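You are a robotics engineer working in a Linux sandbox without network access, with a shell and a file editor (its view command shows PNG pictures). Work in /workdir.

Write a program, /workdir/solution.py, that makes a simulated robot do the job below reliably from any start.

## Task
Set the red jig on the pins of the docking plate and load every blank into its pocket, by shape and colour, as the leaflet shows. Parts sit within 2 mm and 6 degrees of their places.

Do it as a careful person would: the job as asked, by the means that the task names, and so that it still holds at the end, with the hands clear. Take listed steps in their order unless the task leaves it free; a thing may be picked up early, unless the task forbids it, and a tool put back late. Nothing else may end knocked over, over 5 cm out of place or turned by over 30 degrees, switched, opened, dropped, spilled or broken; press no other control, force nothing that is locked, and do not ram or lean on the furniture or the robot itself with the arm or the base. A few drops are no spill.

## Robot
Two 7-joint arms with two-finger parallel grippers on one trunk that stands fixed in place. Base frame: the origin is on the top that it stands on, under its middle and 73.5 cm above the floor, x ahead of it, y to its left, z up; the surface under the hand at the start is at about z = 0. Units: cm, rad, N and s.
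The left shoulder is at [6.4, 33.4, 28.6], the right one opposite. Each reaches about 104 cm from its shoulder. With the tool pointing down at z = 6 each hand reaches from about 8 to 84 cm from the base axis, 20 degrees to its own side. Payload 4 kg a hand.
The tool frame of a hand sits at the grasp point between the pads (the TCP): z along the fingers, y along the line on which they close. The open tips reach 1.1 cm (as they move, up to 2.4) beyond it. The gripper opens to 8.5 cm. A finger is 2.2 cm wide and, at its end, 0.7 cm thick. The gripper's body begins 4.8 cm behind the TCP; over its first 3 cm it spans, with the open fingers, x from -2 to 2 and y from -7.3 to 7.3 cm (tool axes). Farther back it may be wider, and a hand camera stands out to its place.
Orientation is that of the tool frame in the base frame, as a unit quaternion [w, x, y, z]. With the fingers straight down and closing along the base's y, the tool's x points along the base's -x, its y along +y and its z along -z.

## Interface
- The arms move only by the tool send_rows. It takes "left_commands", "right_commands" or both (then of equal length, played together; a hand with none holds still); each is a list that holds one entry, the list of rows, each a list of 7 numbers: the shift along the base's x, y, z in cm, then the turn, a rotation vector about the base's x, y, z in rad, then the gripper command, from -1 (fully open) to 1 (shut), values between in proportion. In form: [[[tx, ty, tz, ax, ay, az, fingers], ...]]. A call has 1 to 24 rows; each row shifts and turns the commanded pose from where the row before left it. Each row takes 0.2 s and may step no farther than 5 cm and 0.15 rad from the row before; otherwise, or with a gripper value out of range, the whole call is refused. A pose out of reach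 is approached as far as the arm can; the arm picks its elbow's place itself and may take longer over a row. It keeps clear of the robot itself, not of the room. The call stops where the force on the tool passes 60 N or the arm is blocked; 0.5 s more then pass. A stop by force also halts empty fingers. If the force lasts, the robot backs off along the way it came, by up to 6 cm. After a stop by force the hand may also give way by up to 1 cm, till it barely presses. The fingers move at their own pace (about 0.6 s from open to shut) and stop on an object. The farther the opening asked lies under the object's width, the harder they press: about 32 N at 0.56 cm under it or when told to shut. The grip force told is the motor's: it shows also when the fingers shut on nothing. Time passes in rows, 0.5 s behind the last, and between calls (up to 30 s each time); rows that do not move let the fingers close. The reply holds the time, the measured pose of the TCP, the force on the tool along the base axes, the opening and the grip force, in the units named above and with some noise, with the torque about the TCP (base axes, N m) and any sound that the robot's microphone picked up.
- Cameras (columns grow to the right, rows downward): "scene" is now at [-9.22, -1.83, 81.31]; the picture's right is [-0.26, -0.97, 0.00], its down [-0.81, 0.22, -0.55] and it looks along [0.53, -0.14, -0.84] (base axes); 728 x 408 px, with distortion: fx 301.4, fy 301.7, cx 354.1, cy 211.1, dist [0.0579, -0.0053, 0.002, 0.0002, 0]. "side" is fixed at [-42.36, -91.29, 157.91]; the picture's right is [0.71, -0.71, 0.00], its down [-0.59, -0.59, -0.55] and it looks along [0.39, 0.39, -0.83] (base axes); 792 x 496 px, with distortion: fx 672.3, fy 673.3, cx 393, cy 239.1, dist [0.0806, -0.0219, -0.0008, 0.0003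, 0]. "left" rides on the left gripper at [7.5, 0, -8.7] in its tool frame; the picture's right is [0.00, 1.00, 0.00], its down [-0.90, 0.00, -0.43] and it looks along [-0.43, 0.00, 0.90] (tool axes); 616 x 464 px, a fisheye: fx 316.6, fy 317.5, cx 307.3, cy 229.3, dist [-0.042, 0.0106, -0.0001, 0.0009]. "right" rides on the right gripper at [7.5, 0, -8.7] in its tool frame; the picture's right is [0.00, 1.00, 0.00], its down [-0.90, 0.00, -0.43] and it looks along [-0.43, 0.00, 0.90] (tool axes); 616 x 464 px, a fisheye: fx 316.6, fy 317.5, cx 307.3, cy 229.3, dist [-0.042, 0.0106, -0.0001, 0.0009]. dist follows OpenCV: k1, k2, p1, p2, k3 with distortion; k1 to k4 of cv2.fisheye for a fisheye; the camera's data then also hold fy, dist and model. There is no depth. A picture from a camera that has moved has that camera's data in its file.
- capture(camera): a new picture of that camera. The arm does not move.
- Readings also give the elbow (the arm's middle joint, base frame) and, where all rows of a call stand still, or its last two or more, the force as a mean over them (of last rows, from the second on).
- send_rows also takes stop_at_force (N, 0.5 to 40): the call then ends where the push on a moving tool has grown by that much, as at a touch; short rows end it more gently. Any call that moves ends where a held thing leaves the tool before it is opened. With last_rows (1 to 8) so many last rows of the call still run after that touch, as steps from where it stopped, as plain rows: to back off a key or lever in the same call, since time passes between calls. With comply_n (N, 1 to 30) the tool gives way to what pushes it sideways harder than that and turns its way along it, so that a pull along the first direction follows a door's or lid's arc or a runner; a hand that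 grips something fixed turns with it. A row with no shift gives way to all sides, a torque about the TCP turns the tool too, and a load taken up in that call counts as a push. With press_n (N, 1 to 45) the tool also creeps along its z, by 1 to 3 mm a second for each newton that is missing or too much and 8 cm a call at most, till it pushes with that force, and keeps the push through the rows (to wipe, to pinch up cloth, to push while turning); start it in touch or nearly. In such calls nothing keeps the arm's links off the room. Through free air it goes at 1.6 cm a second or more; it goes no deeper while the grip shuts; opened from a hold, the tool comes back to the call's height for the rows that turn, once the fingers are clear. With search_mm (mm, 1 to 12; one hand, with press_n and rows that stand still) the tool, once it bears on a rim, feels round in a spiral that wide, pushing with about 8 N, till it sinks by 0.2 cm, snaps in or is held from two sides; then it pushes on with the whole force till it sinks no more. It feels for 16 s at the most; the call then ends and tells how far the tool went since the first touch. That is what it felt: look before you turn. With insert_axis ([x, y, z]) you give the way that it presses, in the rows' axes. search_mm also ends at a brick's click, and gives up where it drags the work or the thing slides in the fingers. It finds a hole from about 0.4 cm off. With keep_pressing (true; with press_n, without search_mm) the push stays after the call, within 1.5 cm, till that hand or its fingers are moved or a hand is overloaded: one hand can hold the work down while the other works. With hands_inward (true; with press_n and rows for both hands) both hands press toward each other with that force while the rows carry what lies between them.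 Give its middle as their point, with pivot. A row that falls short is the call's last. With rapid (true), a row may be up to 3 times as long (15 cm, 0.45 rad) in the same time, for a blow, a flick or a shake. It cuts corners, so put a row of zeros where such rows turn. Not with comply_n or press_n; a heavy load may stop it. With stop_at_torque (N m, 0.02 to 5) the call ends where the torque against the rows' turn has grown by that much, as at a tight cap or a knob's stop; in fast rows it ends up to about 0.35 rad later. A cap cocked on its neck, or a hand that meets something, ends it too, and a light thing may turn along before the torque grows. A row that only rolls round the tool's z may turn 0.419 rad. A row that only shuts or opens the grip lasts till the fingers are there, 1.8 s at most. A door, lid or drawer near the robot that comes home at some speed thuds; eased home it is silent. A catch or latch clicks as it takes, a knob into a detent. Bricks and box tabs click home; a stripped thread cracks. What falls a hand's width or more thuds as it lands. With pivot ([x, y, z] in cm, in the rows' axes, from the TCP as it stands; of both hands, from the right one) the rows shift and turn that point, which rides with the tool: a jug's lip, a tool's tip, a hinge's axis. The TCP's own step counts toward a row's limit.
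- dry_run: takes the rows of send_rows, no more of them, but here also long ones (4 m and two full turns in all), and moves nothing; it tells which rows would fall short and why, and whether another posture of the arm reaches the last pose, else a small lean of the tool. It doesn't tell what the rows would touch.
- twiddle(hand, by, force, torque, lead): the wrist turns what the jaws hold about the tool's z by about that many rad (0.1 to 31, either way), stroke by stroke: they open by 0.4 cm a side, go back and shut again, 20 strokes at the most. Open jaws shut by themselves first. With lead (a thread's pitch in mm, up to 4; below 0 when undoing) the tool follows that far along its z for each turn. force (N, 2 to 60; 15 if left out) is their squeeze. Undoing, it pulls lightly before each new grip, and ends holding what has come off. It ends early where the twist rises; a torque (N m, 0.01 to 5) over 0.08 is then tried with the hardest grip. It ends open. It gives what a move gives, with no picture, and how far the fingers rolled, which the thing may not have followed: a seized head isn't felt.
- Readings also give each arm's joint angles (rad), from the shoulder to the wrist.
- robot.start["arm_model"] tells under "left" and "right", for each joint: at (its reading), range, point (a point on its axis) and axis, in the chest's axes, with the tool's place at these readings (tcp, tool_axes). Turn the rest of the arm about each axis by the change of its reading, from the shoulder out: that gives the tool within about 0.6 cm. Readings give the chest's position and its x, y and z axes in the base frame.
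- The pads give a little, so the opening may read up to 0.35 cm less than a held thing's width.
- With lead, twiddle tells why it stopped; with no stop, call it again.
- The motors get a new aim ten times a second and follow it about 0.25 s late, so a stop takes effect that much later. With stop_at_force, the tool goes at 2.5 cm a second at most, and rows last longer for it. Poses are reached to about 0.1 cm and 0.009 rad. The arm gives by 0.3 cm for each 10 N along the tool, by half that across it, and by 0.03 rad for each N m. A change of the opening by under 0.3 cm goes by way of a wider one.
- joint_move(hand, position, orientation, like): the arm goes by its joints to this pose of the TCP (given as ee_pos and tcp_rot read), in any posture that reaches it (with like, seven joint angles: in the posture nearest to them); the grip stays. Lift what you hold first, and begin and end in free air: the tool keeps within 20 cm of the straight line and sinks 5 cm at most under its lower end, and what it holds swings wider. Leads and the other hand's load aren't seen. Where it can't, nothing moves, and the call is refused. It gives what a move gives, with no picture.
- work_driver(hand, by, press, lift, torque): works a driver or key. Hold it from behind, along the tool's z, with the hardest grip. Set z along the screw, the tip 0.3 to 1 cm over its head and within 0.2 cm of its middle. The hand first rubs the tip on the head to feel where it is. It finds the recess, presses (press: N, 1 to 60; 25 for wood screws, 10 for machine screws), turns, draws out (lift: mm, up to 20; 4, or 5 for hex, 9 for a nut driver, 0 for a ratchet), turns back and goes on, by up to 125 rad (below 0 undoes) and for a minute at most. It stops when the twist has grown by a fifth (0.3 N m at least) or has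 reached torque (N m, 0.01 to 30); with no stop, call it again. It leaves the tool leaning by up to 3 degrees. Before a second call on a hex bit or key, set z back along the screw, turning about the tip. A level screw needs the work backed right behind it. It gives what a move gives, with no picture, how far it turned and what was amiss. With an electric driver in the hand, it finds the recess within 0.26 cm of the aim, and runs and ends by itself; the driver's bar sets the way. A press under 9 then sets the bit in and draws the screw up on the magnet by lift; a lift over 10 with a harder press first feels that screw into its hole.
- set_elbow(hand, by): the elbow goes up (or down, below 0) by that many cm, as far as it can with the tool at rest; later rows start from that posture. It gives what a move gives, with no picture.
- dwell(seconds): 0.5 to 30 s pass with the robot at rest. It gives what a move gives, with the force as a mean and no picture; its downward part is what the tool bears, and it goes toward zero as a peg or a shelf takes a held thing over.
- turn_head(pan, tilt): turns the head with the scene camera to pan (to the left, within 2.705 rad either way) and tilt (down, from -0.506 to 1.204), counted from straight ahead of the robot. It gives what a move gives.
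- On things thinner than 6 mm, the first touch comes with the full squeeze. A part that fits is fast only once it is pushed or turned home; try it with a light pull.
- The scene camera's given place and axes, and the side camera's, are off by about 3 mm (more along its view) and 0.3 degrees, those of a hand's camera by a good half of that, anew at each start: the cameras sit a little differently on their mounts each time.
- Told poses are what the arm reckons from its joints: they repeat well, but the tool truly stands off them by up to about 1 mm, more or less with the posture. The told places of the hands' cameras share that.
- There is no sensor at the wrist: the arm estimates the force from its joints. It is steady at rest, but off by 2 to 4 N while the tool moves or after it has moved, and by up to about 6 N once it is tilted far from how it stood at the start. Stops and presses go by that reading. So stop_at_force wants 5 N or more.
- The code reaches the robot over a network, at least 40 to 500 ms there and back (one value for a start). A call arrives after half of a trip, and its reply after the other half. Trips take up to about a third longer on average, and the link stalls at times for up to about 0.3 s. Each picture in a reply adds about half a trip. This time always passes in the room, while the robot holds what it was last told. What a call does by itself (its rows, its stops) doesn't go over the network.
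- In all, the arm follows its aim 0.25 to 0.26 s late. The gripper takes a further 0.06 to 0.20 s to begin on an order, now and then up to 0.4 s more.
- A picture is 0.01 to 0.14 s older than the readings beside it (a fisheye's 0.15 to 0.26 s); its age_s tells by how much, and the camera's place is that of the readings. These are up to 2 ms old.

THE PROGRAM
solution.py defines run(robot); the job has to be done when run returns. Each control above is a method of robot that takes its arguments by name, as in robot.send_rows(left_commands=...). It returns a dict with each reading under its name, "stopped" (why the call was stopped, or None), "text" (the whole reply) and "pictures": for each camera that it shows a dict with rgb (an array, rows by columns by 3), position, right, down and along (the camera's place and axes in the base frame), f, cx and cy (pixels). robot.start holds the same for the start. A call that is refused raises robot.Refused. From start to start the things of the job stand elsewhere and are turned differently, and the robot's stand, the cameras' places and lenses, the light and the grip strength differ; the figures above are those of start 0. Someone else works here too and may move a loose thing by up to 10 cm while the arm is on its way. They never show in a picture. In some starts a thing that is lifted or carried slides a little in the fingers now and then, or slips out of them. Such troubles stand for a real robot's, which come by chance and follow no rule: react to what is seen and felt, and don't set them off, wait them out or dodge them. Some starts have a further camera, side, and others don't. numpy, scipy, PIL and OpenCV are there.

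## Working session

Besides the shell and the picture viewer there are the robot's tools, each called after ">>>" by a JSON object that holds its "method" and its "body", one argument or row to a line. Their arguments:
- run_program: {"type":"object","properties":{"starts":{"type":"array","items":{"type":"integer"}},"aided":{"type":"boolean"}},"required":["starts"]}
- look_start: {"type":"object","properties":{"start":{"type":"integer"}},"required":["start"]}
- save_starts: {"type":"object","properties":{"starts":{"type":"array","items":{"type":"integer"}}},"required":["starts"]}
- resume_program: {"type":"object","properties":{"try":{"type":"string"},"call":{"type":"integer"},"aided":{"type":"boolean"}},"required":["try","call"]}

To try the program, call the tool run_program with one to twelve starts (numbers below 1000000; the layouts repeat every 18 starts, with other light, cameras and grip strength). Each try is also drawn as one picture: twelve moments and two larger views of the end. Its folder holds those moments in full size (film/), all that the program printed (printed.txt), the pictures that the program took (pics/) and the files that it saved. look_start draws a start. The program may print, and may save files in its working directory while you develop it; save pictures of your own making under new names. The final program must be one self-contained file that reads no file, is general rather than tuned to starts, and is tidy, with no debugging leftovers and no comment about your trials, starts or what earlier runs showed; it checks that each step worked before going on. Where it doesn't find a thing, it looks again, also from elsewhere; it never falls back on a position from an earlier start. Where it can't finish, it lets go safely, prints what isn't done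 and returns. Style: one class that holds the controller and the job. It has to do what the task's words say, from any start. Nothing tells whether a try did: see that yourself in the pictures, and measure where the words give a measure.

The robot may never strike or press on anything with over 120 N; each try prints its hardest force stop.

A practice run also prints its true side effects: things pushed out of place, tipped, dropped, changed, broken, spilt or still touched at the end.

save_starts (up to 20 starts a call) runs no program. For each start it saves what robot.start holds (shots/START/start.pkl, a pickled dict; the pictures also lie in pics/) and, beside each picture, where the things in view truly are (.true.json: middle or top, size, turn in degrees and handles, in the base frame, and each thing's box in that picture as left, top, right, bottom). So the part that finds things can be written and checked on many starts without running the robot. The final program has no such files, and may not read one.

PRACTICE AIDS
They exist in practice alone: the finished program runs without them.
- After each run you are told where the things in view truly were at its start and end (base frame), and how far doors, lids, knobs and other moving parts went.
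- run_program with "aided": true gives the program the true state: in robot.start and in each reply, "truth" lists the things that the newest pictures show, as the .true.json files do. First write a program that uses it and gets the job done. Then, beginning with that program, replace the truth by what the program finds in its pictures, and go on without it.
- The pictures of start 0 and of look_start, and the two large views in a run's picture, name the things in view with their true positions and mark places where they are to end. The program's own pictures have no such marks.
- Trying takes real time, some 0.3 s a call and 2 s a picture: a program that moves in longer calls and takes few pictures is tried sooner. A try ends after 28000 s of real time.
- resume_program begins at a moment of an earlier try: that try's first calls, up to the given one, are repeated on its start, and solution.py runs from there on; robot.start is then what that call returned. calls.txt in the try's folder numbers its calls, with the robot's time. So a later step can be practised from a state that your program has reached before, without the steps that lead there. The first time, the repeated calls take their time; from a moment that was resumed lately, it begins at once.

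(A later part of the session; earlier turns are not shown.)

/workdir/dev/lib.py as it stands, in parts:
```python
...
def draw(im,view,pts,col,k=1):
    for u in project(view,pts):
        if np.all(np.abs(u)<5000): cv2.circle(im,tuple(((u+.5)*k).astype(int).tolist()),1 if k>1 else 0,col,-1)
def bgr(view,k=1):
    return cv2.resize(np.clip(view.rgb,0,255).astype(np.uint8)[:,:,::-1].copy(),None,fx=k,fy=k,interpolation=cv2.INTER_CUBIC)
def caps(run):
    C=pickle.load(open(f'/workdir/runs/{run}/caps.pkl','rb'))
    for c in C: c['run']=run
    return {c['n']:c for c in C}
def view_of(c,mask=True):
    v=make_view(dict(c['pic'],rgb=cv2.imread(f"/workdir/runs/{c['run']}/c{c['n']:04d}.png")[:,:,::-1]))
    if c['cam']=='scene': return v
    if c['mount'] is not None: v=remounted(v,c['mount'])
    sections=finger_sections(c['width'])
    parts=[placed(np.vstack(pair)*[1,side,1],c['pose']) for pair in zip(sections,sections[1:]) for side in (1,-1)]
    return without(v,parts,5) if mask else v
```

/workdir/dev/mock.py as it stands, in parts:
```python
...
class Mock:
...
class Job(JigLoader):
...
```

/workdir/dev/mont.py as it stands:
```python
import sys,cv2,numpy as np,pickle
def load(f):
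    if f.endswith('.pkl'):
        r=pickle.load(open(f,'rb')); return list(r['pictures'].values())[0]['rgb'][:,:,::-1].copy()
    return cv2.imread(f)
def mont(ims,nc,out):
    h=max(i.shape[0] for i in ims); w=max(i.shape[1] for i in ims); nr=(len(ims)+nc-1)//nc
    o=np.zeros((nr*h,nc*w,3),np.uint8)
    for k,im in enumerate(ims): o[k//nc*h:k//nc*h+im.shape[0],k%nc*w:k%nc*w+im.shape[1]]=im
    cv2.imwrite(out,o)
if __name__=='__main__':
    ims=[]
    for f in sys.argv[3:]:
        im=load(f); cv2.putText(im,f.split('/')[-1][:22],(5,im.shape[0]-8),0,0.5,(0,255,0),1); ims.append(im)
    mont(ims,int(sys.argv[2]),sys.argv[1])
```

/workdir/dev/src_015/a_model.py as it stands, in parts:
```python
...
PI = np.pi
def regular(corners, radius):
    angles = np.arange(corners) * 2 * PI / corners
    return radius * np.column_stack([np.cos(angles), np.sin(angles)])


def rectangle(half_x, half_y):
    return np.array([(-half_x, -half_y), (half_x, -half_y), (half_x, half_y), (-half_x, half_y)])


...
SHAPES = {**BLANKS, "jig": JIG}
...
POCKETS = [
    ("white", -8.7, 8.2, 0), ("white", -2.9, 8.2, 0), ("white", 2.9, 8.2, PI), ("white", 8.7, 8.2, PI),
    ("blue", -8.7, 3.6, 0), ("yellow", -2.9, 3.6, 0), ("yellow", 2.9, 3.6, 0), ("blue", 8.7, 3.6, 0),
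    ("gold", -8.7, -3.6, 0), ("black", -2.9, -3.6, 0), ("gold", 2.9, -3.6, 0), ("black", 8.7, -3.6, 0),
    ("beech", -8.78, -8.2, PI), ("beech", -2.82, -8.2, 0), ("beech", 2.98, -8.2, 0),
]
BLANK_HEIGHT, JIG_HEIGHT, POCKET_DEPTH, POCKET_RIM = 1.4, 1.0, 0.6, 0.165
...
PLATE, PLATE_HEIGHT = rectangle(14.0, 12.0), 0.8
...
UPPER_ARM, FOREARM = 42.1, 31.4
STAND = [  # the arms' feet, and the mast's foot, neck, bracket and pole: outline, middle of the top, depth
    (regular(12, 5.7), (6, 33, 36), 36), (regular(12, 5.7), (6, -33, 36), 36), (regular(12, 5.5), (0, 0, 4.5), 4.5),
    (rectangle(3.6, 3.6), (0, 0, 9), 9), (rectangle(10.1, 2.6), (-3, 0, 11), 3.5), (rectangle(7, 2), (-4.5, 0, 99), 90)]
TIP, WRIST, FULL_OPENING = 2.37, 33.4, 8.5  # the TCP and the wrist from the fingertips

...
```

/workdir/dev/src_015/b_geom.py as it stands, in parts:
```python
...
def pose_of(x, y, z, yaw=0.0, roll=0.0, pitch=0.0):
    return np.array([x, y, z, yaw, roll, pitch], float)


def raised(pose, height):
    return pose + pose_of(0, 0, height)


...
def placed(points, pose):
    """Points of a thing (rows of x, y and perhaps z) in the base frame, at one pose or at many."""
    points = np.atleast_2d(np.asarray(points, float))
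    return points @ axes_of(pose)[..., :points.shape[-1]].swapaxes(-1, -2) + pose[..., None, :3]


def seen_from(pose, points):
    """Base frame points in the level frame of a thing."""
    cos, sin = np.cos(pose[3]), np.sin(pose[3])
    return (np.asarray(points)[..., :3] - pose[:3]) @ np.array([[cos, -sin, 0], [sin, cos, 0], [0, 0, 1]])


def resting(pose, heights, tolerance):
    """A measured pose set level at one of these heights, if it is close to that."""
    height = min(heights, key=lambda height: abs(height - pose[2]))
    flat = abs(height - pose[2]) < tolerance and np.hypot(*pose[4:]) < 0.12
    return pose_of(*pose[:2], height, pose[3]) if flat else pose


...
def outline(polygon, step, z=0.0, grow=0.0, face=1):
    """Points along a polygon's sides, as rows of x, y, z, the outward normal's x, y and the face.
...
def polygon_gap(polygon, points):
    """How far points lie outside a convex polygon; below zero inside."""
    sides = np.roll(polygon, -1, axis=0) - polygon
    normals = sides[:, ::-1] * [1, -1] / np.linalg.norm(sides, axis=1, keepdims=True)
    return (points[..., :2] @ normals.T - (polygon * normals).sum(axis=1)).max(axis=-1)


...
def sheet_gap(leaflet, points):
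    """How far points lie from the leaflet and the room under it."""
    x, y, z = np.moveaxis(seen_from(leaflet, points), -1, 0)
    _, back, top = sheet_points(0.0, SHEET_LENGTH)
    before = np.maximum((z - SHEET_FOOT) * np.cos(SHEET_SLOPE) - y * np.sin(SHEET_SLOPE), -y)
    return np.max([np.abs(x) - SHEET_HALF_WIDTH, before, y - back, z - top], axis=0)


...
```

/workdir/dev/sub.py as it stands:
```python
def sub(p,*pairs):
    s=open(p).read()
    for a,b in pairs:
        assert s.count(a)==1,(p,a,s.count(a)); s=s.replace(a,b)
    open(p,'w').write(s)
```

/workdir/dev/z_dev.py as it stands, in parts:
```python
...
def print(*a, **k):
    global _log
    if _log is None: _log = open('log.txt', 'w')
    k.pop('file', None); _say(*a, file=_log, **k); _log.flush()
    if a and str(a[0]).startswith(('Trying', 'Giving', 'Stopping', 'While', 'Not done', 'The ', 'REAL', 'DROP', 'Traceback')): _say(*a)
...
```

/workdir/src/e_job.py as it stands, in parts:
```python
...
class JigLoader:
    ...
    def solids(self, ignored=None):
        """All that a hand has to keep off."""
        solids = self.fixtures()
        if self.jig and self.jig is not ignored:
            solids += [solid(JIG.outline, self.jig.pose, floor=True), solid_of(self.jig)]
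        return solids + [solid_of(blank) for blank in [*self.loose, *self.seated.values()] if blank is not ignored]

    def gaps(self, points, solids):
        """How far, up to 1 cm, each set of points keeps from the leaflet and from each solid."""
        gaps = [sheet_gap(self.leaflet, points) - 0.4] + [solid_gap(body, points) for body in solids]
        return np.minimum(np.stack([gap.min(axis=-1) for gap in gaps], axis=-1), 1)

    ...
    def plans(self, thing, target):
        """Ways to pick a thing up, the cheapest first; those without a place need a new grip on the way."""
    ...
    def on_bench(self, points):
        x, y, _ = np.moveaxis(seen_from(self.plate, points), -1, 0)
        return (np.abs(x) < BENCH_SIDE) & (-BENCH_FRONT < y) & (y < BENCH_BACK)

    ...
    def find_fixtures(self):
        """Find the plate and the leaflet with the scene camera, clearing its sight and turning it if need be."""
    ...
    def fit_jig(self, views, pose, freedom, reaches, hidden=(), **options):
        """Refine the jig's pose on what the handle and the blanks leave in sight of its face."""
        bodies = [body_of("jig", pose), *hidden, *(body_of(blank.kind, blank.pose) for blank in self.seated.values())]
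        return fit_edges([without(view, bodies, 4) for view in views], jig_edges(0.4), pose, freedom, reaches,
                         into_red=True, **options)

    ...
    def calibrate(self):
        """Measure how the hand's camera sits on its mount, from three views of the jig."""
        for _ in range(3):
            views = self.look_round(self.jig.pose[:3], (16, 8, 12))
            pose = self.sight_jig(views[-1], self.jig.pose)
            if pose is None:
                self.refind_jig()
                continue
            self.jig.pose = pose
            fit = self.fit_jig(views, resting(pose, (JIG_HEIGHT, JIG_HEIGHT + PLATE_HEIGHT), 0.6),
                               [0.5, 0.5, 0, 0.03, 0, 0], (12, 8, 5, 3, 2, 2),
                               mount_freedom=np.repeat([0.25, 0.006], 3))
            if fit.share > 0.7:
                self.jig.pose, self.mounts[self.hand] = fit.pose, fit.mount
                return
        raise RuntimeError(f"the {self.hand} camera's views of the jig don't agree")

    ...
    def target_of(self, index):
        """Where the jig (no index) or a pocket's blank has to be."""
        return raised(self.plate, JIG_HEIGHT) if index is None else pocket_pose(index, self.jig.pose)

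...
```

View /workdir/runs/015_start2008/film.png

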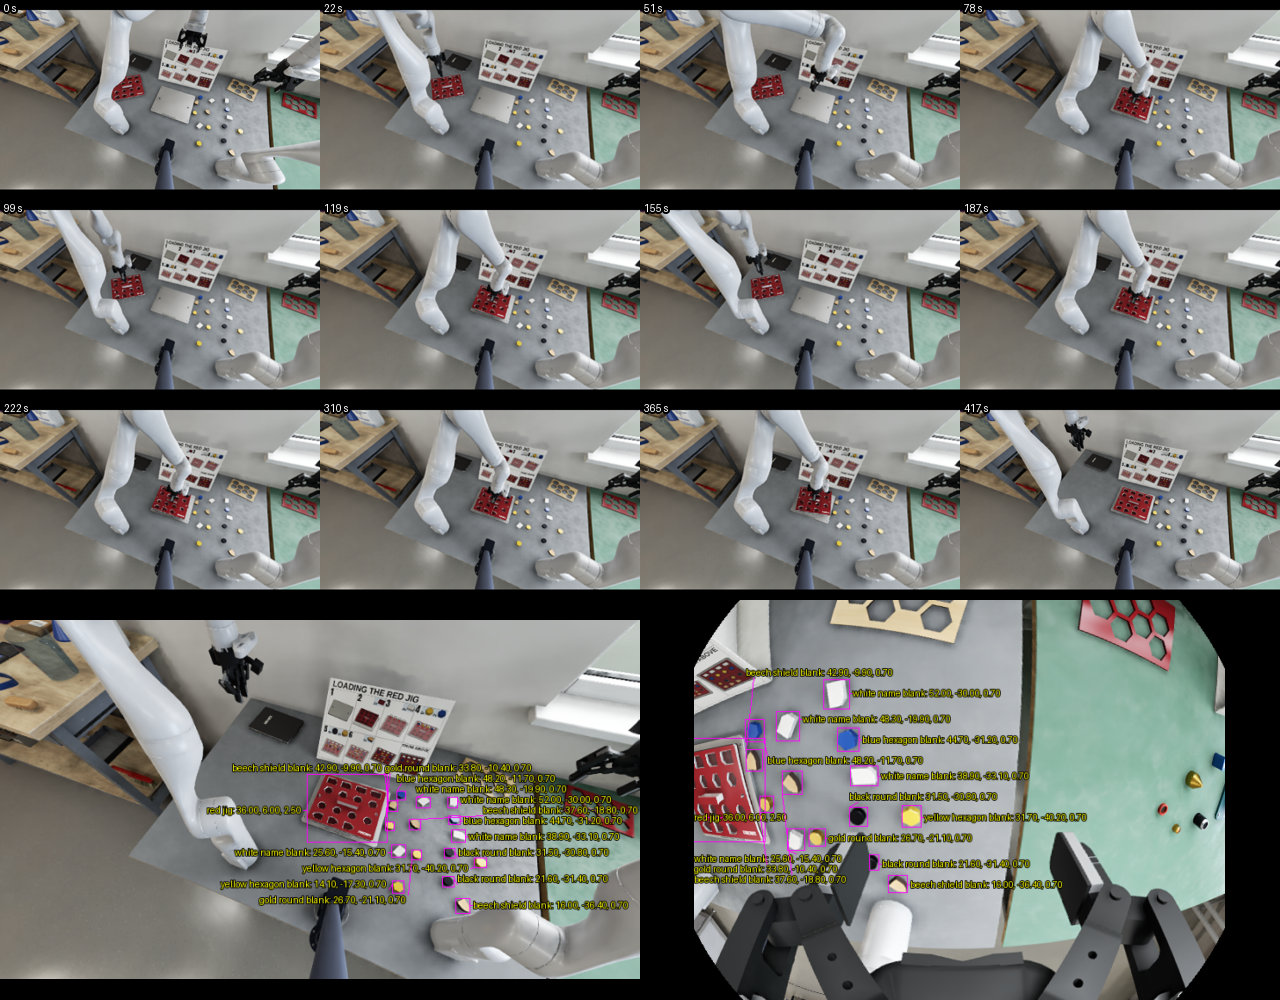

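```bash
cd /workdir && ls runs/015_start2008 | head -40; sed -n 301,332p runs/015_start2006/log.txt | cut -c1-330; sed -n 1,60p dev/lib.py
```

```text
c0007.png
c0010.png
c0013.png
c0016.png
c0020.png
c0023.png
c0027.png
c0030.png
c0036.png
c0039.png
c0051.png
c0054.png
c0060.png
c0064.png
c0075.png
c0078.png
c0084.png
c0087.png
c0099.png
c0102.png
c0108.png
c0111.png
c0121.png
c0124.png
c0129.png
c0133.png
c0145.png
c0148.png
c0153.png
c0157.png
c0169.png
c0172.png
c0177.png
c0181.png
calls.txt
caps.pkl
film
film.png
log.txt
pics
PLAN ('beech', 'right', 14.7, 3.6, array([ 14.11, -37.47,   1.41,   3.1 ,   0.  ,  -0.52]), array([27.23,  7.94,  2.61,  3.14,  0.  , -0.52]), '')
  [243] t455/683 take/follow/move/send  r 17 [ 16.231 -37.585   5.2     3.104  -0.     -0.526] w 4.83 F [-0.8, 2.9, 2.8] q [-0.   0.5  0.2  2.4  0.   0.7  0.2]  
  [244] capture right bring2/bring/take/observe/capture
MAP beech(15,-37)0.80
PLAN ('beech', 'right', 12.1, 3.6, array([ 14.11, -37.47,   1.41,   3.1 ,   0.  ,  -0.52]), array([27.23,  7.94,  2.61,  3.14,  0.  , -0.52]), '')
  [246] t458/687 take/grip/move/send  r 11 [ 14.122 -37.497   1.418   3.106  -0.001  -0.516] w 4.83 F [-2.8, 1.9, 2.8] q [-0.1  0.7  0.2  2.5 -0.   0.5  0.2]  
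  [247] t460/688 take/grip/set_fingers/send  r 2 [ 14.166 -37.45    1.436   3.105   0.001  -0.514] w 0.0 F [-1.3, 0.1, 3.4] q [-0.1  0.7  0.2  2.5 -0.   0.5  0.2]  
  [248] t462/689 take/grip/set_fingers/send  r 2 [ 14.166 -37.45    1.436   3.105   0.001  -0.514] w 4.89 F [-1.3, -0.8, 3.2] q [-0.1  0.7  0.2  2.5 -0.   0.5  0.2]  
  [249] t463/689 take/grip/move/send  r 3 [ 16.367 -37.594   5.221   3.105   0.003  -0.518] w 4.89 F [-0.1, -1.6, 2.8] q [-0.   0.5  0.2  2.4  0.   0.7  0.2]  
Trying again: the grip on the beech piece missed.
PLAN ('beech', 'right', 12.1, 3.6, array([ 14.11, -37.47,   1.41,   3.1 ,   0.  ,  -0.52]), array([27.23,  7.94,  2.61,  3.14,  0.  , -0.52]), '')
  [251] t465/691 take/follow/move/send  r 5 [ 16.329 -37.573   5.186   3.105  -0.007  -0.522] w 4.89 F [-1.6, 0.6, 4.2] q [-0.1  0.5  0.2  2.4  0.   0.7  0.2]  
  [252] capture right bring2/bring/take/observe/capture
MAP beech(12,-38)0.80
PLAN ('beech', 'right', 21.0, 3.6, array([ 11.54, -37.82,   1.38,   2.52,   0.  ,  -0.78]), None, '')
  [254] t468/694 take/follow/move/send  r 9 [ 14.052 -39.651   4.554   2.516  -0.003  -0.779] w 4.89 F [-0.6, -0.6, 5.7] q [-0.4  0.8  0.3  2.2 -0.2  1.   0.3]  
  [255] capture right bring2/bring/take/observe/capture
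MAP beech(12,-38)0.77
PLAN ('beech', 'right', 18.8, 3.6, array([ 11.52, -37.78,   1.63,   2.5 ,  -0.  ,  -0.78]), array([27.13,  7.94,  2.83,  3.14,  0.  , -0.78]), '')
  [257] t471/698 take/grip/move/send  r 10 [ 11.464 -37.803   1.628   2.499   0.01   -0.782] w 4.89 F [-1.4, 0.4, 3.1] q [-0.4  0.9  0.3  2.3 -0.2  0.8  0.3]  
  [258] t473/700 take/grip/set_fingers/send  r 2 [ 11.463 -37.812   1.649   2.498   0.01   -0.782] w 3.6 F [0.7, 0.2, 3.6] q [-0.4  0.9  0.3  2.3 -0.2  0.8  0.3]  
  [259] t474/701 grip/follow/move/send  r 22 [ 11.619 -37.587   3.867   2.498  -0.005  -0.775] w 0.0 F [0.5, -0.4, 4.7] q [-0.4  0.8  0.3  2.3 -0.2  0.8  0.3] stopped in row 4 (right hand): the held thing left the tool; the commanded pose is now the measured one 
  [260] t476/702 move/send/set_fingers/send  r 2 [ 11.528 -37.629   3.887   2.496  -0.003  -0.775] w 4.83 F [-0.8, 0.7, 2.6] q [-0.4  0.8  0.3  2.3 -0.2  0.8  0.3]  
Trying again: the beech piece slipped out of the fingers.
  [261] t477/703 find_astray/rise/move/send  r 6 [ 11.528 -37.669   8.977   2.496  -0.003  -0.775] w 4.83 F [0.8, 0.0, 4.0] q [-0.4  0.6  0.3  2.3 -0.1  1.   0.2]  
  [262] t479/704 bring/find_astray/set_fingers/send  r 2 [ 11.528 -37.669   8.977   2.496  -0.003  -0.775] w 8.52 F [1.0, 0.1, 3.1] q [-0.4  0.6  0.3  2.3 -0.1  1.   0.2]  
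  [264] t482/706 travel/follow/move/send  r 12 [ 16.977 -36.371  10.661  -2.798   0.003  -0.518] w 8.52 F [-1.2, 0.4, 3.1] q [0.1 0.3 0.1 2.4 0.1 0.9 0.2]  
  [265] capture right bring/find_astray/look_round/look_at/capture
  [267] t485/709 travel/follow/move/send  r 12 [ 14.904 -40.167  11.343   2.473  -0.     -0.349] w 8.52 F [-2.1, 2.2, 4.7] q [-0.3  0.2  0.4  2.5 -0.1  0.9  0.1]  
  [268] capture right bring/find_astray/look_round/look_at/capture
  [270] t488/713 travel/follow/move/send  r 9 [ 13.234 -41.307  11.364   1.848  -0.003  -0.35 ] w 8.52 F [-2.3, 0.2, 4.0] q [-0.6  0.2  0.6  2.5 -0.2  0.9  0. ]  
  [271] capture right bring/find_astray/look_round/look_at/capture
import sys,pickle,glob,json,time
sys.path.insert(0,'/workdir/dev')
from mont import mont
from cam import shot
_src=''.join(open(f).read() for f in sorted(glob.glob('/workdir/src/[a-y]_*.py')))
exec(compile(_src,'core','exec'))
np.set_printoptions(precision=2,suppress=True,linewidth=200)
def draw(im,view,pts,col,k=1):
    for u in project(view,pts):
        if np.all(np.abs(u)<5000): cv2.circle(im,tuple(((u+.5)*k).astype(int).tolist()),1 if k>1 else 0,col,-1)
def bgr(view,k=1):
    return cv2.resize(np.clip(view.rgb,0,255).astype(np.uint8)[:,:,::-1].copy(),None,fx=k,fy=k,interpolation=cv2.INTER_CUBIC)
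def caps(run):
    C=pickle.load(open(f'/workdir/runs/{run}/caps.pkl','rb'))
    for c in C: c['run']=run
    return {c['n']:c for c in C}
def view_of(c,mask=True):
    v=make_view(dict(c['pic'],rgb=cv2.imread(f"/workdir/runs/{c['run']}/c{c['n']:04d}.png")[:,:,::-1]))
    if c['cam']=='scene': return v
    if c['mount'] is not None: v=remounted(v,c['mount'])
    sections=finger_sections(c['width'])
    parts=[placed(np.vstack(pair)*[1,side,1],c['pose']) for pair in zip(sections,sections[1:]) for side in (1,-1)]
    return without(v,parts,5) if mask else v
```

```bash
cd /workdir && grep -H CALIB runs/01[2-5]*/log.txt | cut -c6-150; python - <<'E'
import sys; sys.path.insert(0,'dev')
from lib import *
C=caps('015_start2006')
ims=[bgr(view_of(C[n],False)) for n in (244,255,265,271)]
cv2.imwrite('dev/s1.png',np.vstack([np.hstack(ims[:2]),np.hstack(ims[2:])]))
E
```

```text
012_start10/log.txt:CALIB left [ 0.0618  0.1409  0.394  -0.0032  0.0031  0.0013] [36.812 45.318  1.     5.321  0.     0.   ] TRUE-est [-0.01  0.0
012_start11/log.txt:CALIB left [-0.0009  0.0913 -0.0561  0.0003  0.0001 -0.    ] [32.225 46.686  1.     1.646  0.     0.   ] TRUE-est [-0.13 -0.0
012_start4/log.txt:CALIB left [-0.1738  0.0442 -0.0087 -0.002  -0.0007  0.005 ] [29.919 41.326  1.     1.268  0.     0.   ] TRUE-est [-0.22  0.07
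012_start4/log.txt:CALIB right [ 0.1585  0.0551  0.2294 -0.0078  0.0016  0.0015] [36.22  10.962  1.8    4.71   0.     0.   ] TRUE-est [-0.22  0.0
012_start6/log.txt:CALIB left [-0.0053 -0.1794  0.1195 -0.0058 -0.0038 -0.0019] [37.925 37.208  1.     1.334  0.     0.   ] TRUE-est [-0.02  0.09
012_start6/log.txt:CALIB right [-0.0712 -0.0388  0.1805  0.0013 -0.0002  0.0004] [36.113  5.865  1.8    4.714  0.     0.   ] TRUE-est [-0.11  0.1
012_start7/log.txt:CALIB left [ 0.1021  0.1705  0.1181 -0.0027 -0.0007 -0.0012] [38.567 50.47   1.     4.064  0.     0.   ] TRUE-est [0.03 0.03 0
012_start7/log.txt:CALIB right [-0.1218 -0.245   0.3378 -0.0055  0.0013  0.0014] [35.92   5.871  1.8    4.712  0.     0.   ] TRUE-est [0.08 0.13 
012_start8/log.txt:CALIB left [ 0.0578  0.1744  0.0257 -0.0005  0.0012  0.    ] [40.017 47.077  1.     4.749  0.     0.   ] TRUE-est [ 0.08 -0.08
012_start8/log.txt:CALIB right [-0.0721 -0.0413  0.1759 -0.0021  0.0095  0.007 ] [35.796 11.067  1.8    4.712  0.     0.   ] TRUE-est [ 0.2  -0.0
013_start10/log.txt:CALIB left [ 0.0606  0.1719  0.3864 -0.002   0.0031  0.0009] [36.819 45.322  1.     5.321  0.     0.   ] TRUE-est [-0.02  0.0
013_start10/log.txt:CALIB right [ 0.055   0.1204  0.2902  0.0006 -0.002  -0.001 ] [35.96   5.916  1.8    4.718  0.     0.   ] TRUE-est [0.04 0.08
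013_start11/log.txt:CALIB left [ 0.0372  0.1021 -0.0388  0.001  -0.001  -0.0004] [32.23  46.687  1.     1.646  0.     0.   ] TRUE-est [-0.13 -0.0
013_start11/log.txt:CALIB right [ 0.0569 -0.1119  0.0487 -0.0071  0.     -0.0002] [31.109 11.342  1.8    4.711  0.     0.   ] TRUE-est [-0.11 -0.
013_start13/log.txt:CALIB left [ 0.0414  0.2736  0.1769  0.0027  0.     -0.0015] [28.936 37.728  1.     0.22   0.     0.   ] TRUE-est [-0.04  0.0
013_start13/log.txt:CALIB right [-0.2142 -0.068   0.0765  0.0007  0.0011  0.0013] [36.071  5.864  1.8    4.709  0.     0.   ] TRUE-est [-0.07  0.
013_start14/log.txt:CALIB left [ 0.0262  0.3177 -0.0822 -0.0027 -0.0011 -0.0016] [37.691 48.501  1.     2.616  0.     0.   ] TRUE-est [0.01 0.1  
013_start14/log.txt:CALIB right [ 0.2045 -0.2733  0.0762 -0.0084  0.0007  0.001 ] [36.117  5.842  1.8    4.709  0.     0.   ] TRUE-est [-0.12  0.
013_start15/log.txt:CALIB left [0.0426 0.1967 0.2368 0.0021 0.0011 0.005 ] [31.952 26.736  1.     4.943  0.     0.   ] TRUE-est [-0.05 -0.04  0. 
013_start15/log.txt:CALIB right [0.0093 0.0247 0.0428 0.0005 0.0028 0.0014] [ 36.118 -13.929   1.8     4.714   0.      0.   ] TRUE-est [-0.12 -0.
014_start11/log.txt:CALIB left [ 0.0303  0.1111 -0.043   0.0015 -0.0008 -0.0008] [32.225 46.684  1.     1.647  0.     0.   ] TRUE-est [-0.13 -0.0
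014_start11/log.txt:CALIB right [ 0.0443 -0.0705  0.0407 -0.0055  0.0003 -0.0002] [31.085 11.325  1.8    4.708  0.     0.   ] TRUE-est [-0.09 -0.
014_start13/log.txt:CALIB left [0.0006 0.2384 0.1826 0.0014 0.0012 0.0002] [28.957 37.746  1.     0.219  0.     0.   ] TRUE-est [-0.06  0.05  0. 
014_start13/log.txt:CALIB right [-0.2189 -0.0925  0.0844 -0.0005  0.0011  0.001 ] [36.08   5.908  1.8    4.708  0.     0.   ] TRUE-est [-0.08  0.
014_start15/log.txt:CALIB left [-0.0168  0.1903  0.2337  0.002   0.0034  0.0047] [31.951 26.74   1.     4.944  0.     0.   ] TRUE-est [-0.05 -0.0
014_start15/log.txt:CALIB right [ 0.0314  0.0048  0.0349 -0.0003  0.0017 -0.0003] [ 36.077 -13.973   1.8     4.716   0.      0.   ] TRUE-est [-0.
015_start2000/log.txt:CALIB left [ 0.0836 -0.0061 -0.1244  0.0014 -0.0005  0.    ] [27.927 34.743  1.     3.168  0.     0.   ] 
015_start2000/log.txt:CALIB right [ 0.0506  0.0717  0.0723 -0.0012  0.0027  0.0007] [35.849  5.777  1.8    4.709  0.     0.   ] 
015_start2001/log.txt:CALIB left [ 0.0165  0.0183  0.2125 -0.0009 -0.002  -0.0001] [35.904 35.014  1.     1.33   0.     0.   ] 
015_start2001/log.txt:CALIB right [ 0.0102 -0.0342  0.3539  0.0006 -0.0001 -0.0004] [35.89   5.889  1.8    4.712  0.     0.   ] 
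015_start2006/log.txt:CALIB left [-0.221  -0.0184 -0.3093 -0.0004  0.0026  0.0037] [40.162 47.059  1.     4.743  0.     0.   ] 
015_start2006/log.txt:CALIB right [-0.0338 -0.0925 -0.0662 -0.0035 -0.0008  0.001 ] [36.079 10.913  1.8    4.712  0.     0.   ] 
015_start2007/log.txt:CALIB left [ 0.3197 -0.0131  0.3607 -0.0007 -0.0026 -0.0022] [23.881  8.69   1.     5.196  0.     0.   ] 
015_start2007/log.txt:CALIB right [ 0.0492  0.1469  0.283   0.002  -0.     -0.0011] [ 26.019 -24.171   1.8     4.714   0.      0.   ] 
015_start2008/log.txt:CALIB left [ 0.1953  0.1715 -0.186  -0.0049 -0.002  -0.0003] [36.895 45.447  1.8    5.315  0.     0.   ] 
015_start2010/log.txt:CALIB left [0.004  0.1871 0.0807 0.0019 0.0045 0.0019] [27.969 43.49   1.     1.306  0.     0.   ] 
015_start2010/log.txt:CALIB right [-0.0296 -0.1032  0.3424 -0.0047  0.0018  0.001 ] [31.045 10.81   1.8    4.71   0.     0.   ] 
```

View /workdir/dev/s1.png

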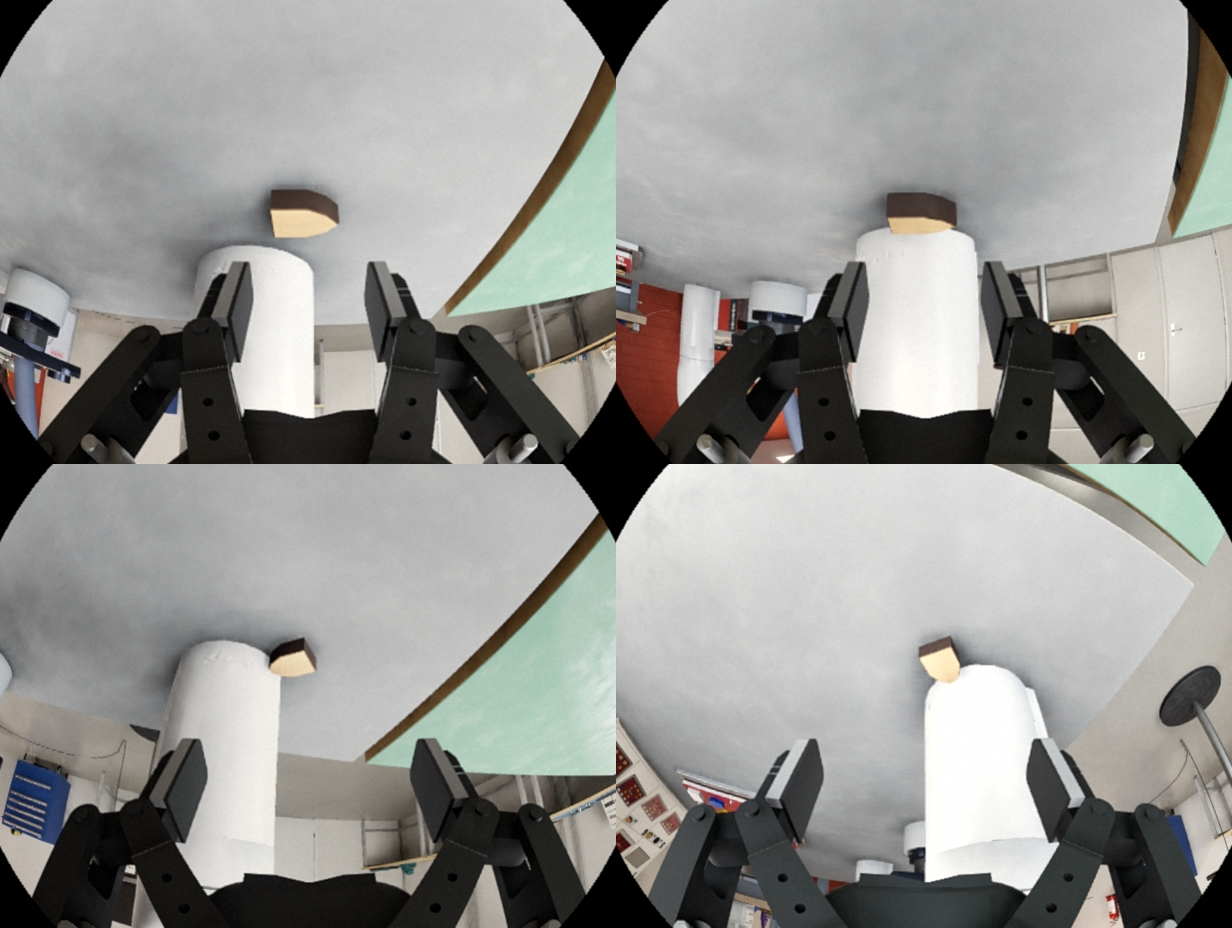

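```bash
cd /workdir && python - <<'E'
import re,glob,collections
import numpy as np
stat=collections.defaultdict(list)
for f in sorted(glob.glob('runs/01[0-5]*/log.txt')+glob.glob('runs/009*/log.txt')):
    L=open(f).read().split('\n'); plan=None
    for i,l in enumerate(L):
        m=re.match(r"PLAN \('(\w+)', '(\w+)', [^,]*, ([\d.]+), array\(\[([^\]]*)\]",l)
        if m: plan=(m.group(1),float(m.group(3)),[float(x) for x in m.group(4).split(',')])
        if 'grip/set_fingers/send' in l and 'grip/move' in L[i-1] and plan:
            out='ok'
            for k in L[i+1:i+14]:
                if k.startswith('DROP'): out='inj'; break
                if k.startswith('Trying'): out=k[14:60]; break
                if k.startswith(('SEAT','PLAN')): break
            p=plan[2]
            key=(plan[0],plan[1],round(p[5],1) if len(p)>5 else 0)
            stat[key].append((out,f[5:-8],round(p[2],2),re.search(r' w ([\d.]+)',l).group(1)))
for k in sorted(stat):
    v=stat[k]; print(k,len(v),[x for x in v if x[0] not in('ok','inj')] if k[1] not in (3.6,3.2) else v)
E
```

```text
('beech', 2.6, -0.8) 7 []
('beech', 2.6, -0.5) 4 []
('beech', 2.6, -0.3) 6 []
('beech', 2.6, -0.2) 12 []
('beech', 2.6, 0.0) 27 [('the grip on the beech piece missed.', '012_start8', 0.7, '3.8'), ('the grip on the beech piece missed.', '012_start8', 0.7, '3.8'), ('the grip on the beech piece missed.', '013_start13', 0.7, '3.8')]
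('beech', 2.6, 0.2) 2 []
('beech', 2.6, 0.3) 1 []
('beech', 2.6, 0.5) 1 []
('beech', 2.6, 0.8) 2 []
('beech', 3.6, -0.8) 2 [('ok', '012_start8', 1.63, '3.6'), ('the beech piece slipped out of the fingers.', '015_start2006', 1.63, '3.6')]
('beech', 3.6, -0.5) 1 [('the grip on the beech piece missed.', '015_start2006', 1.41, '0.0')]
('beech', 3.6, 0.0) 1 [('ok', '014_start11', 0.63, '3.6')]
('beech', 3.6, 0.3) 1 [('ok', '013_start10', 0.99, '3.59')]
('beech', 3.6, 0.8) 1 [('inj', '013_start10', 1.63, '4.81')]
('black', 2.8, -0.5) 2 []
('black', 2.8, -0.3) 14 []
('black', 2.8, -0.2) 7 []
('black', 2.8, 0.0) 17 [('the black piece slipped out of the fingers.', '012_start8', 0.68, '2.84')]
('black', 2.8, 0.2) 1 []
('black', 2.8, 0.8) 3 []
('blue', 2.8, -0.2) 1 []
('blue', 2.8, 0.0) 34 [('the grip on the blue piece missed.', '012_start4', 0.68, '0.0')]
('blue', 2.8, 0.8) 6 []
('blue', 3.2, -0.0) 6 [('ok', '013_start10', 0.89, '3.24'), ('ok', '013_start11', 0.75, '3.25'), ('ok', '013_start13', 0.87, '3.2'), ('ok', '013_start13', 0.84, '3.23'), ('ok', '013_start15', 0.89, '3.2'), ('ok', '014_start11', 0.87, '3.25')]
('gold', 2.8, -0.4) 1 []
('gold', 2.8, -0.3) 2 []
('gold', 2.8, -0.2) 8 [('the grip on the gold piece missed.', '013_start15', 1.12, '0.0'), ('the grip on the gold piece missed.', '014_start15', 1.12, '0.0')]
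('gold', 2.8, 0.0) 32 [('the gold piece slipped out of the fingers.', '013_start14', 0.68, '2.83')]
('gold', 2.8, 0.2) 1 []
('gold', 2.8, 0.8) 6 []
('jig', 1.8, -0.2) 5 []
('jig', 1.8, -0.1) 5 []
('jig', 1.8, -0.0) 19 []
('jig', 1.8, 0.1) 8 []
('white', 2.6, -0.8) 28 [('the grip on the white piece missed.', '014_start11', 2.45, '0.0'), ('the grip on the white piece missed.', '014_start11', 2.45, '0.0'), ('the grip on the white piece missed.', '014_start11', 2.45, '0.0'), ('the grip on the white piece missed.', '014_start11', 2.45, '0.0'), ('the grip on the white piece missed.', '014_start11', 2.45, '0.0'), ('the grip on the white piece missed.', '014_start11', 2.45, '0.0'), ('the grip on the white piece missed.', '014_start11', 2.45, '0.0'), ('the grip on the white piece missed.', '014_start11', 2.45, '0.0'), ('the grip on the white piece missed.', '014_start11', 2.45, '0.0'), ('the grip on the white piece missed.', '014_start11', 2.45, '0.0'), ('the grip on the white piece missed.', '014_start11', 2.45, '0.0'), ('the grip on the white piece missed.', '014_start11', 2.45, '0.0'), ('the grip on the white piece missed.', '014_start11', 2.45, '0.0'), ('the grip on the white piece missed.', '014_start11', 2.45, '0.0'), ('the grip on the white piece missed.', '014_start11', 2.45, '0.0'), ('the grip on the white piece missed.', '014_start11', 2.45, '0.0'), ('the grip on the white piece missed.', '014_start11', 2.36, '0.0')]
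('white', 2.6, -0.3) 5 []
('white', 2.6, -0.2) 4 []
('white', 2.6, -0.1) 1 []
('white', 2.6, 0.0) 101 [("the white piece doesn't go home.", '013_start11', 2.15, '2.6'), ("the white piece doesn't go home.", '013_start11', 0.95, '2.6'), ("the white piece doesn't go home.", '013_start11', 0.95, '2.6'), ("the white piece doesn't go home.", '013_start11', 0.95, '2.6'), ("the white piece doesn't go home.", '013_start11', 0.95, '2.6'), ("the white piece doesn't go home.", '013_start11', 0.95, '2.6'), ("the white piece doesn't go home.", '013_start11', 0.95, '2.6'), ("the white piece doesn't go home.", '013_start11', 0.95, '2.6'), ("the white piece doesn't go home.", '013_start11', 0.95, '2.6'), ('the white piece slipped out of the fingers.', '013_start13', 0.7, '2.64'), ('the white piece slipped out of the fingers.', '015_start2007', 0.7, '2.61')]
('white', 2.6, 0.8) 8 []
('white', 3.8, -0.8) 1 []
('white', 3.8, -0.5) 1 []
('white', 3.8, -0.2) 1 []
('white', 3.8, 0.0) 5 []
('white', 3.8, 0.8) 2 []
('yellow', 2.8, -0.3) 6 []
('yellow', 2.8, -0.2) 5 []
('yellow', 2.8, -0.1) 1 []
('yellow', 2.8, 0.0) 28 [('the grip on the yellow piece missed.', '012_start6', 0.68, '0.0')]
('yellow', 2.8, 0.3) 1 []
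('yellow', 2.8, 0.8) 3 []
('yellow', 3.2, 0.0) 2 [('ok', '013_start11', 0.94, '3.25'), ('ok', '013_start14', 0.74, '3.24')]
```

```bash
cd /workdir && cat > dev/t21.py <<'E'
from lib import *
C=caps('015_start2006'); ims=[]
for n in (244,255,265,271):
    v=view_of(C[n],False); im=bgr(v,2)
    for r,col in ((4.6,(0,0,255)),(5.7,(0,255,0))):
        for z in (0,15.7): draw(im,v,np.column_stack([regular(60,r)+[6,-33],np.full(60,z)]),col,2)
    ims.append(im[250:850,250:950])
cv2.imwrite('dev/s1.png',np.vstack([np.hstack(ims[:2]),np.hstack(ims[2:])]))
E
python dev/t21.py
```

```text
(no output)
```

View /workdir/dev/s1.png

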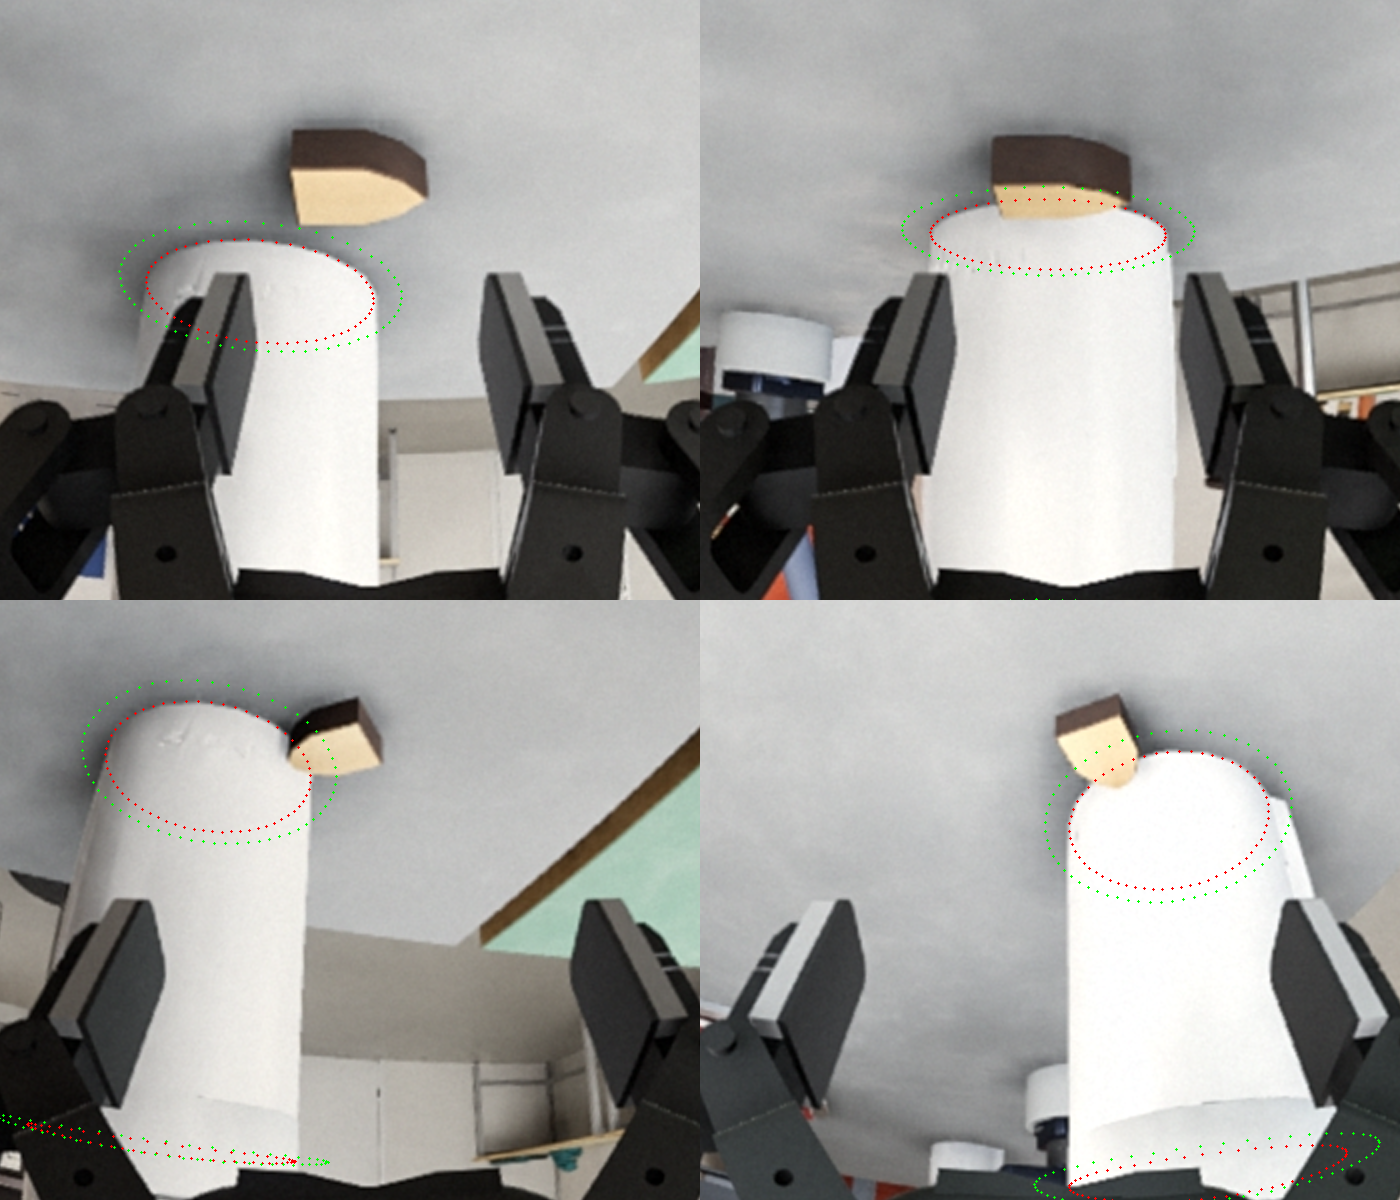

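```bash
cd /workdir && python - <<'E'
import sys; sys.path.insert(0,'dev')
from sub import sub
sub('src/a_model.py',
("""STAND = [  # the arms' feet, and the mast's foot, neck, bracket and pole: outline, middle of the top, depth
    (regular(12, 5.7), (6, 33, 36), 36), (regular(12, 5.7), (6, -33, 36), 36), (regular(12, 5.5), (0, 0, 4.5), 4.5),
    (rectangle(3.6, 3.6), (0, 0, 9), 9), (rectangle(10.1, 2.6), (-3, 0, 11), 3.5), (rectangle(7, 2), (-4.5, 0, 99), 90)]
""","""STAND = [  # the arms' feet and shoulders, and the mast's foot, neck, bracket and pole: outline, top's middle, depth
    (regular(12, 5.3), (5.45, 33, 11), 11), (regular(12, 5.3), (5.45, -33, 11), 11),
    (regular(12, 5.7), (6, 33, 36), 25), (regular(12, 5.7), (6, -33, 36), 25), (regular(12, 5.5), (0, 0, 4.5), 4.5),
    (rectangle(3.6, 3.6), (0, 0, 9), 9), (rectangle(10.1, 2.6), (-3, 0, 11), 3.5), (rectangle(7, 2), (-4.5, 0, 99), 90)]
"""))
sub('src/e_job.py',
("""            fit = self.fit_jig(views, resting(pose, (JIG_HEIGHT, JIG_HEIGHT + PLATE_HEIGHT), 0.6),
                               [0.5, 0.5, 0, 0.03, 0, 0], (12, 8, 5, 3, 2, 2),
                               mount_freedom=np.repeat([0.25, 0.006], 3))
""","""            ground = PLATE_HEIGHT * (polygon_gap(PLATE, seen_from(self.plate, pose)) < 0)
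            fit = self.fit_jig(views, resting(pose, (ground + JIG_HEIGHT,), 1.2), [0.5, 0.5, 0, 0.03, 0, 0],
                               (12, 8, 5, 3, 2, 2), mount_freedom=np.repeat([0.25, 0.006], 3))
"""))
E
cat > dev/t22.py <<'E'
"""How often has a lone blank no plan?"""
from mock import *
rng=np.random.default_rng(int(sys.argv[1])); N=int(sys.argv[2]); res=[]
for n in range(18):
    lay=L[n]; R=Mock(lay,0); J=Job(R,lay); R.job=J; J.find_fixtures()
    J.jig=SimpleNamespace(kind='jig',pose=raised(J.plate,1.0))
    B=[t for t in R.things if t.kind!='jig']
    for k in range(N):
        t=B[rng.integers(15)]; idx=[i for i,p in enumerate(POCKETS) if p[0]==t.kind][-1]
        J.seated={i:SimpleNamespace(kind=POCKETS[i][0],pose=J.target_of(i)) for i in range(idx)}
        while True:
            a=rng.uniform(0,2*PI); p=t.pose+pose_of(*(rng.uniform(2,10)*np.array([np.cos(a),np.sin(a)])),0,rng.uniform(-PI,PI))
            J.loose=[]
            if J.gaps(placed(outline(SHAPES[t.kind].outline,.3)[:,:2],raised(p,-1))[None],J.solids()).min()>0.0 and J.on_bench(p): break
        b=SimpleNamespace(kind=t.kind,pose=p,score=1,pixel=0); J.loose=[b]
        P=J.plans(b,J.target_of(idx))
        res.append((n,t.kind,p[:4],P[0].cost if P else np.inf,P[0].width if P else 0))
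        if not P or P[0].width==3.6: print(n,t.kind,p[:4],'rel',seen_from(J.plate,p)[:2],'foot %.1f'%np.hypot(p[0]-6,p[1]+33),'mast %.1f'%np.hypot(*p[:2]),'sheet %.1f'%sheet_gap(J.leaflet,p[:3]), (round(P[0].cost,1),P[0].hand,P[0].pick[[2,5]],P[0].place is not None) if P else 'NONE',flush=True)
c=np.array([r[3] for r in res]); print(len(c),'none',np.isinf(c).sum(),'>10',(c>10).sum())
E
time python dev/t22.py 0 100
```

```text
2 beech [ 10.45 -26.57   1.4    2.49] rel [ 32.42 -25.27] foot 7.8 mast 28.6 sheet 42.2 (np.float64(19.9), 'left', array([ 1.41, -0.52]), True)
3 beech [ 12.11 -28.17   1.4   -3.86] rel [ 33.81 -24.92] foot 7.8 mast 30.7 sheet 45.0 (np.float64(19.9), 'left', array([ 1.41, -0.52]), True)
4 beech [53.6  -2.36  1.4  -1.65] rel [13.85 17.69] foot 56.6 mast 53.7 sheet 2.1 (np.float64(9.0), 'right', array([0.61, 0.  ]), True)
4 beech [ 12.71 -34.95   1.4   -0.81] rel [ 46.18 -23.41] foot 7.0 mast 37.2 sheet 43.2 NONE
4 beech [ 12.35 -28.36   1.4    2.  ] rel [ 39.59 -23.73] foot 7.9 mast 30.9 sheet 43.5 (np.float64(21.2), 'left', array([ 1.41, -0.52]), True)
5 beech [ 14.43 -39.78   1.4    1.38] rel [ 45.9  -22.21] foot 10.8 mast 42.3 sheet 37.9 (np.float64(15.1), 'right', array([ 1.41, -0.52]), True)
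5 beech [ 11.48 -35.74   1.4   -2.4 ] rel [ 41.85 -25.16] foot 6.1 mast 37.5 sheet 40.9 NONE
8 white [ 58.41 -15.94   1.4    0.23] rel [27.12 22.4 ] foot 55.1 mast 60.5 sheet 2.6 NONE
8 beech [ 11.18 -37.16   1.4    0.39] rel [ 48.25 -24.88] foot 6.6 mast 38.8 sheet 45.3 NONE
8 beech [ 15.3  -42.94   1.4   -0.64] rel [ 54.04 -20.77] foot 13.6 mast 45.6 sheet 41.2 (np.float64(18.5), 'left', array([ 0.99, -0.35]), True)
8 beech [ 11.32 -38.12   1.4    0.13] rel [ 49.21 -24.74] foot 7.4 mast 39.8 sheet 45.1 NONE
9 gold [  9.92 -28.17   1.4   -2.95] rel [  4.03 -17.15] foot 6.2 mast 29.9 sheet 34.5 NONE
9 white [  4.08 -39.72   1.4    0.51] rel [ 15.56 -23.03] foot 7.0 mast 39.9 sheet 39.0 NONE
10 beech [ 10.61 -38.58   1.4   -0.45] rel [ 44.9 -25.9] foot 7.2 mast 40.0 sheet 45.6 NONE
10 beech [ 15.46 -46.06   1.4   -4.06] rel [ 52.4  -21.06] foot 16.1 mast 48.6 sheet 40.9 (np.float64(22.7), 'right', array([ 1.38, -0.78]), False)
10 beech [ 22.77 -38.79   1.4   -4.96] rel [ 45.15 -13.74] foot 17.7 mast 45.0 sheet 33.5 (np.float64(10.7), 'right', array([ 0.99, -0.35]), True)
11 beech [ 12.32 -43.95   1.4   -3.99] rel [ 54.51 -19.08] foot 12.6 mast 45.6 sheet 38.1 (np.float64(26.3), 'left', array([1.38, 0.78]), False)
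11 beech [ 10.02 -42.97   1.4   -1.32] rel [ 53.54 -21.39] foot 10.7 mast 44.1 sheet 37.3 (np.float64(23.4), 'right', array([ 1.38, -0.78]), False)
11 beech [ 13.23 -46.55   1.4   -1.18] rel [ 57.11 -18.16] foot 15.4 mast 48.4 sheet 40.7 (np.float64(22.2), 'right', array([ 1.38, -0.78]), False)
11 beech [ 22.72 -41.7    1.4   -1.79] rel [52.23 -8.69] foot 18.8 mast 47.5 sheet 35.1 (np.float64(10.3), 'right', array([ 0.99, -0.35]), True)
11 beech [ 11.86 -38.18   1.4   -4.31] rel [ 48.74 -19.56] foot 7.8 mast 40.0 sheet 33.2 NONE
12 beech [  5.68 -25.22   1.4    2.67] rel [ 36.44 -24.76] foot 7.8 mast 25.8 sheet 39.1 (np.float64(23.5), 'right', array([ 1.38, -0.78]), False)
13 blue [51.27 -9.18  1.4   0.42] rel [15.01 15.83] foot 51.2 mast 52.1 sheet 2.2 NONE
16 blue [55.22  2.44  1.4  -0.5 ] rel [ 4.43 18.54] foot 60.6 mast 55.3 sheet 2.0 NONE
16 white [ 7.98  0.24  1.4  -0.57] rel [  6.42 -28.7 ] foot 33.3 mast 8.0 sheet 49.2 NONE
17 white [ 57.17 -12.99   1.4    2.33] rel [18.66 20.86] foot 54.9 mast 58.6 sheet 3.6 NONE
17 black [ 10.53 -28.77   1.4   -1.86] rel [ 34.45 -25.78] foot 6.2 mast 30.6 sheet 40.7 NONE
1800 none 14 >10 58
real	5m47.760s
user	11m3.454s
sys	0m25.657s
```

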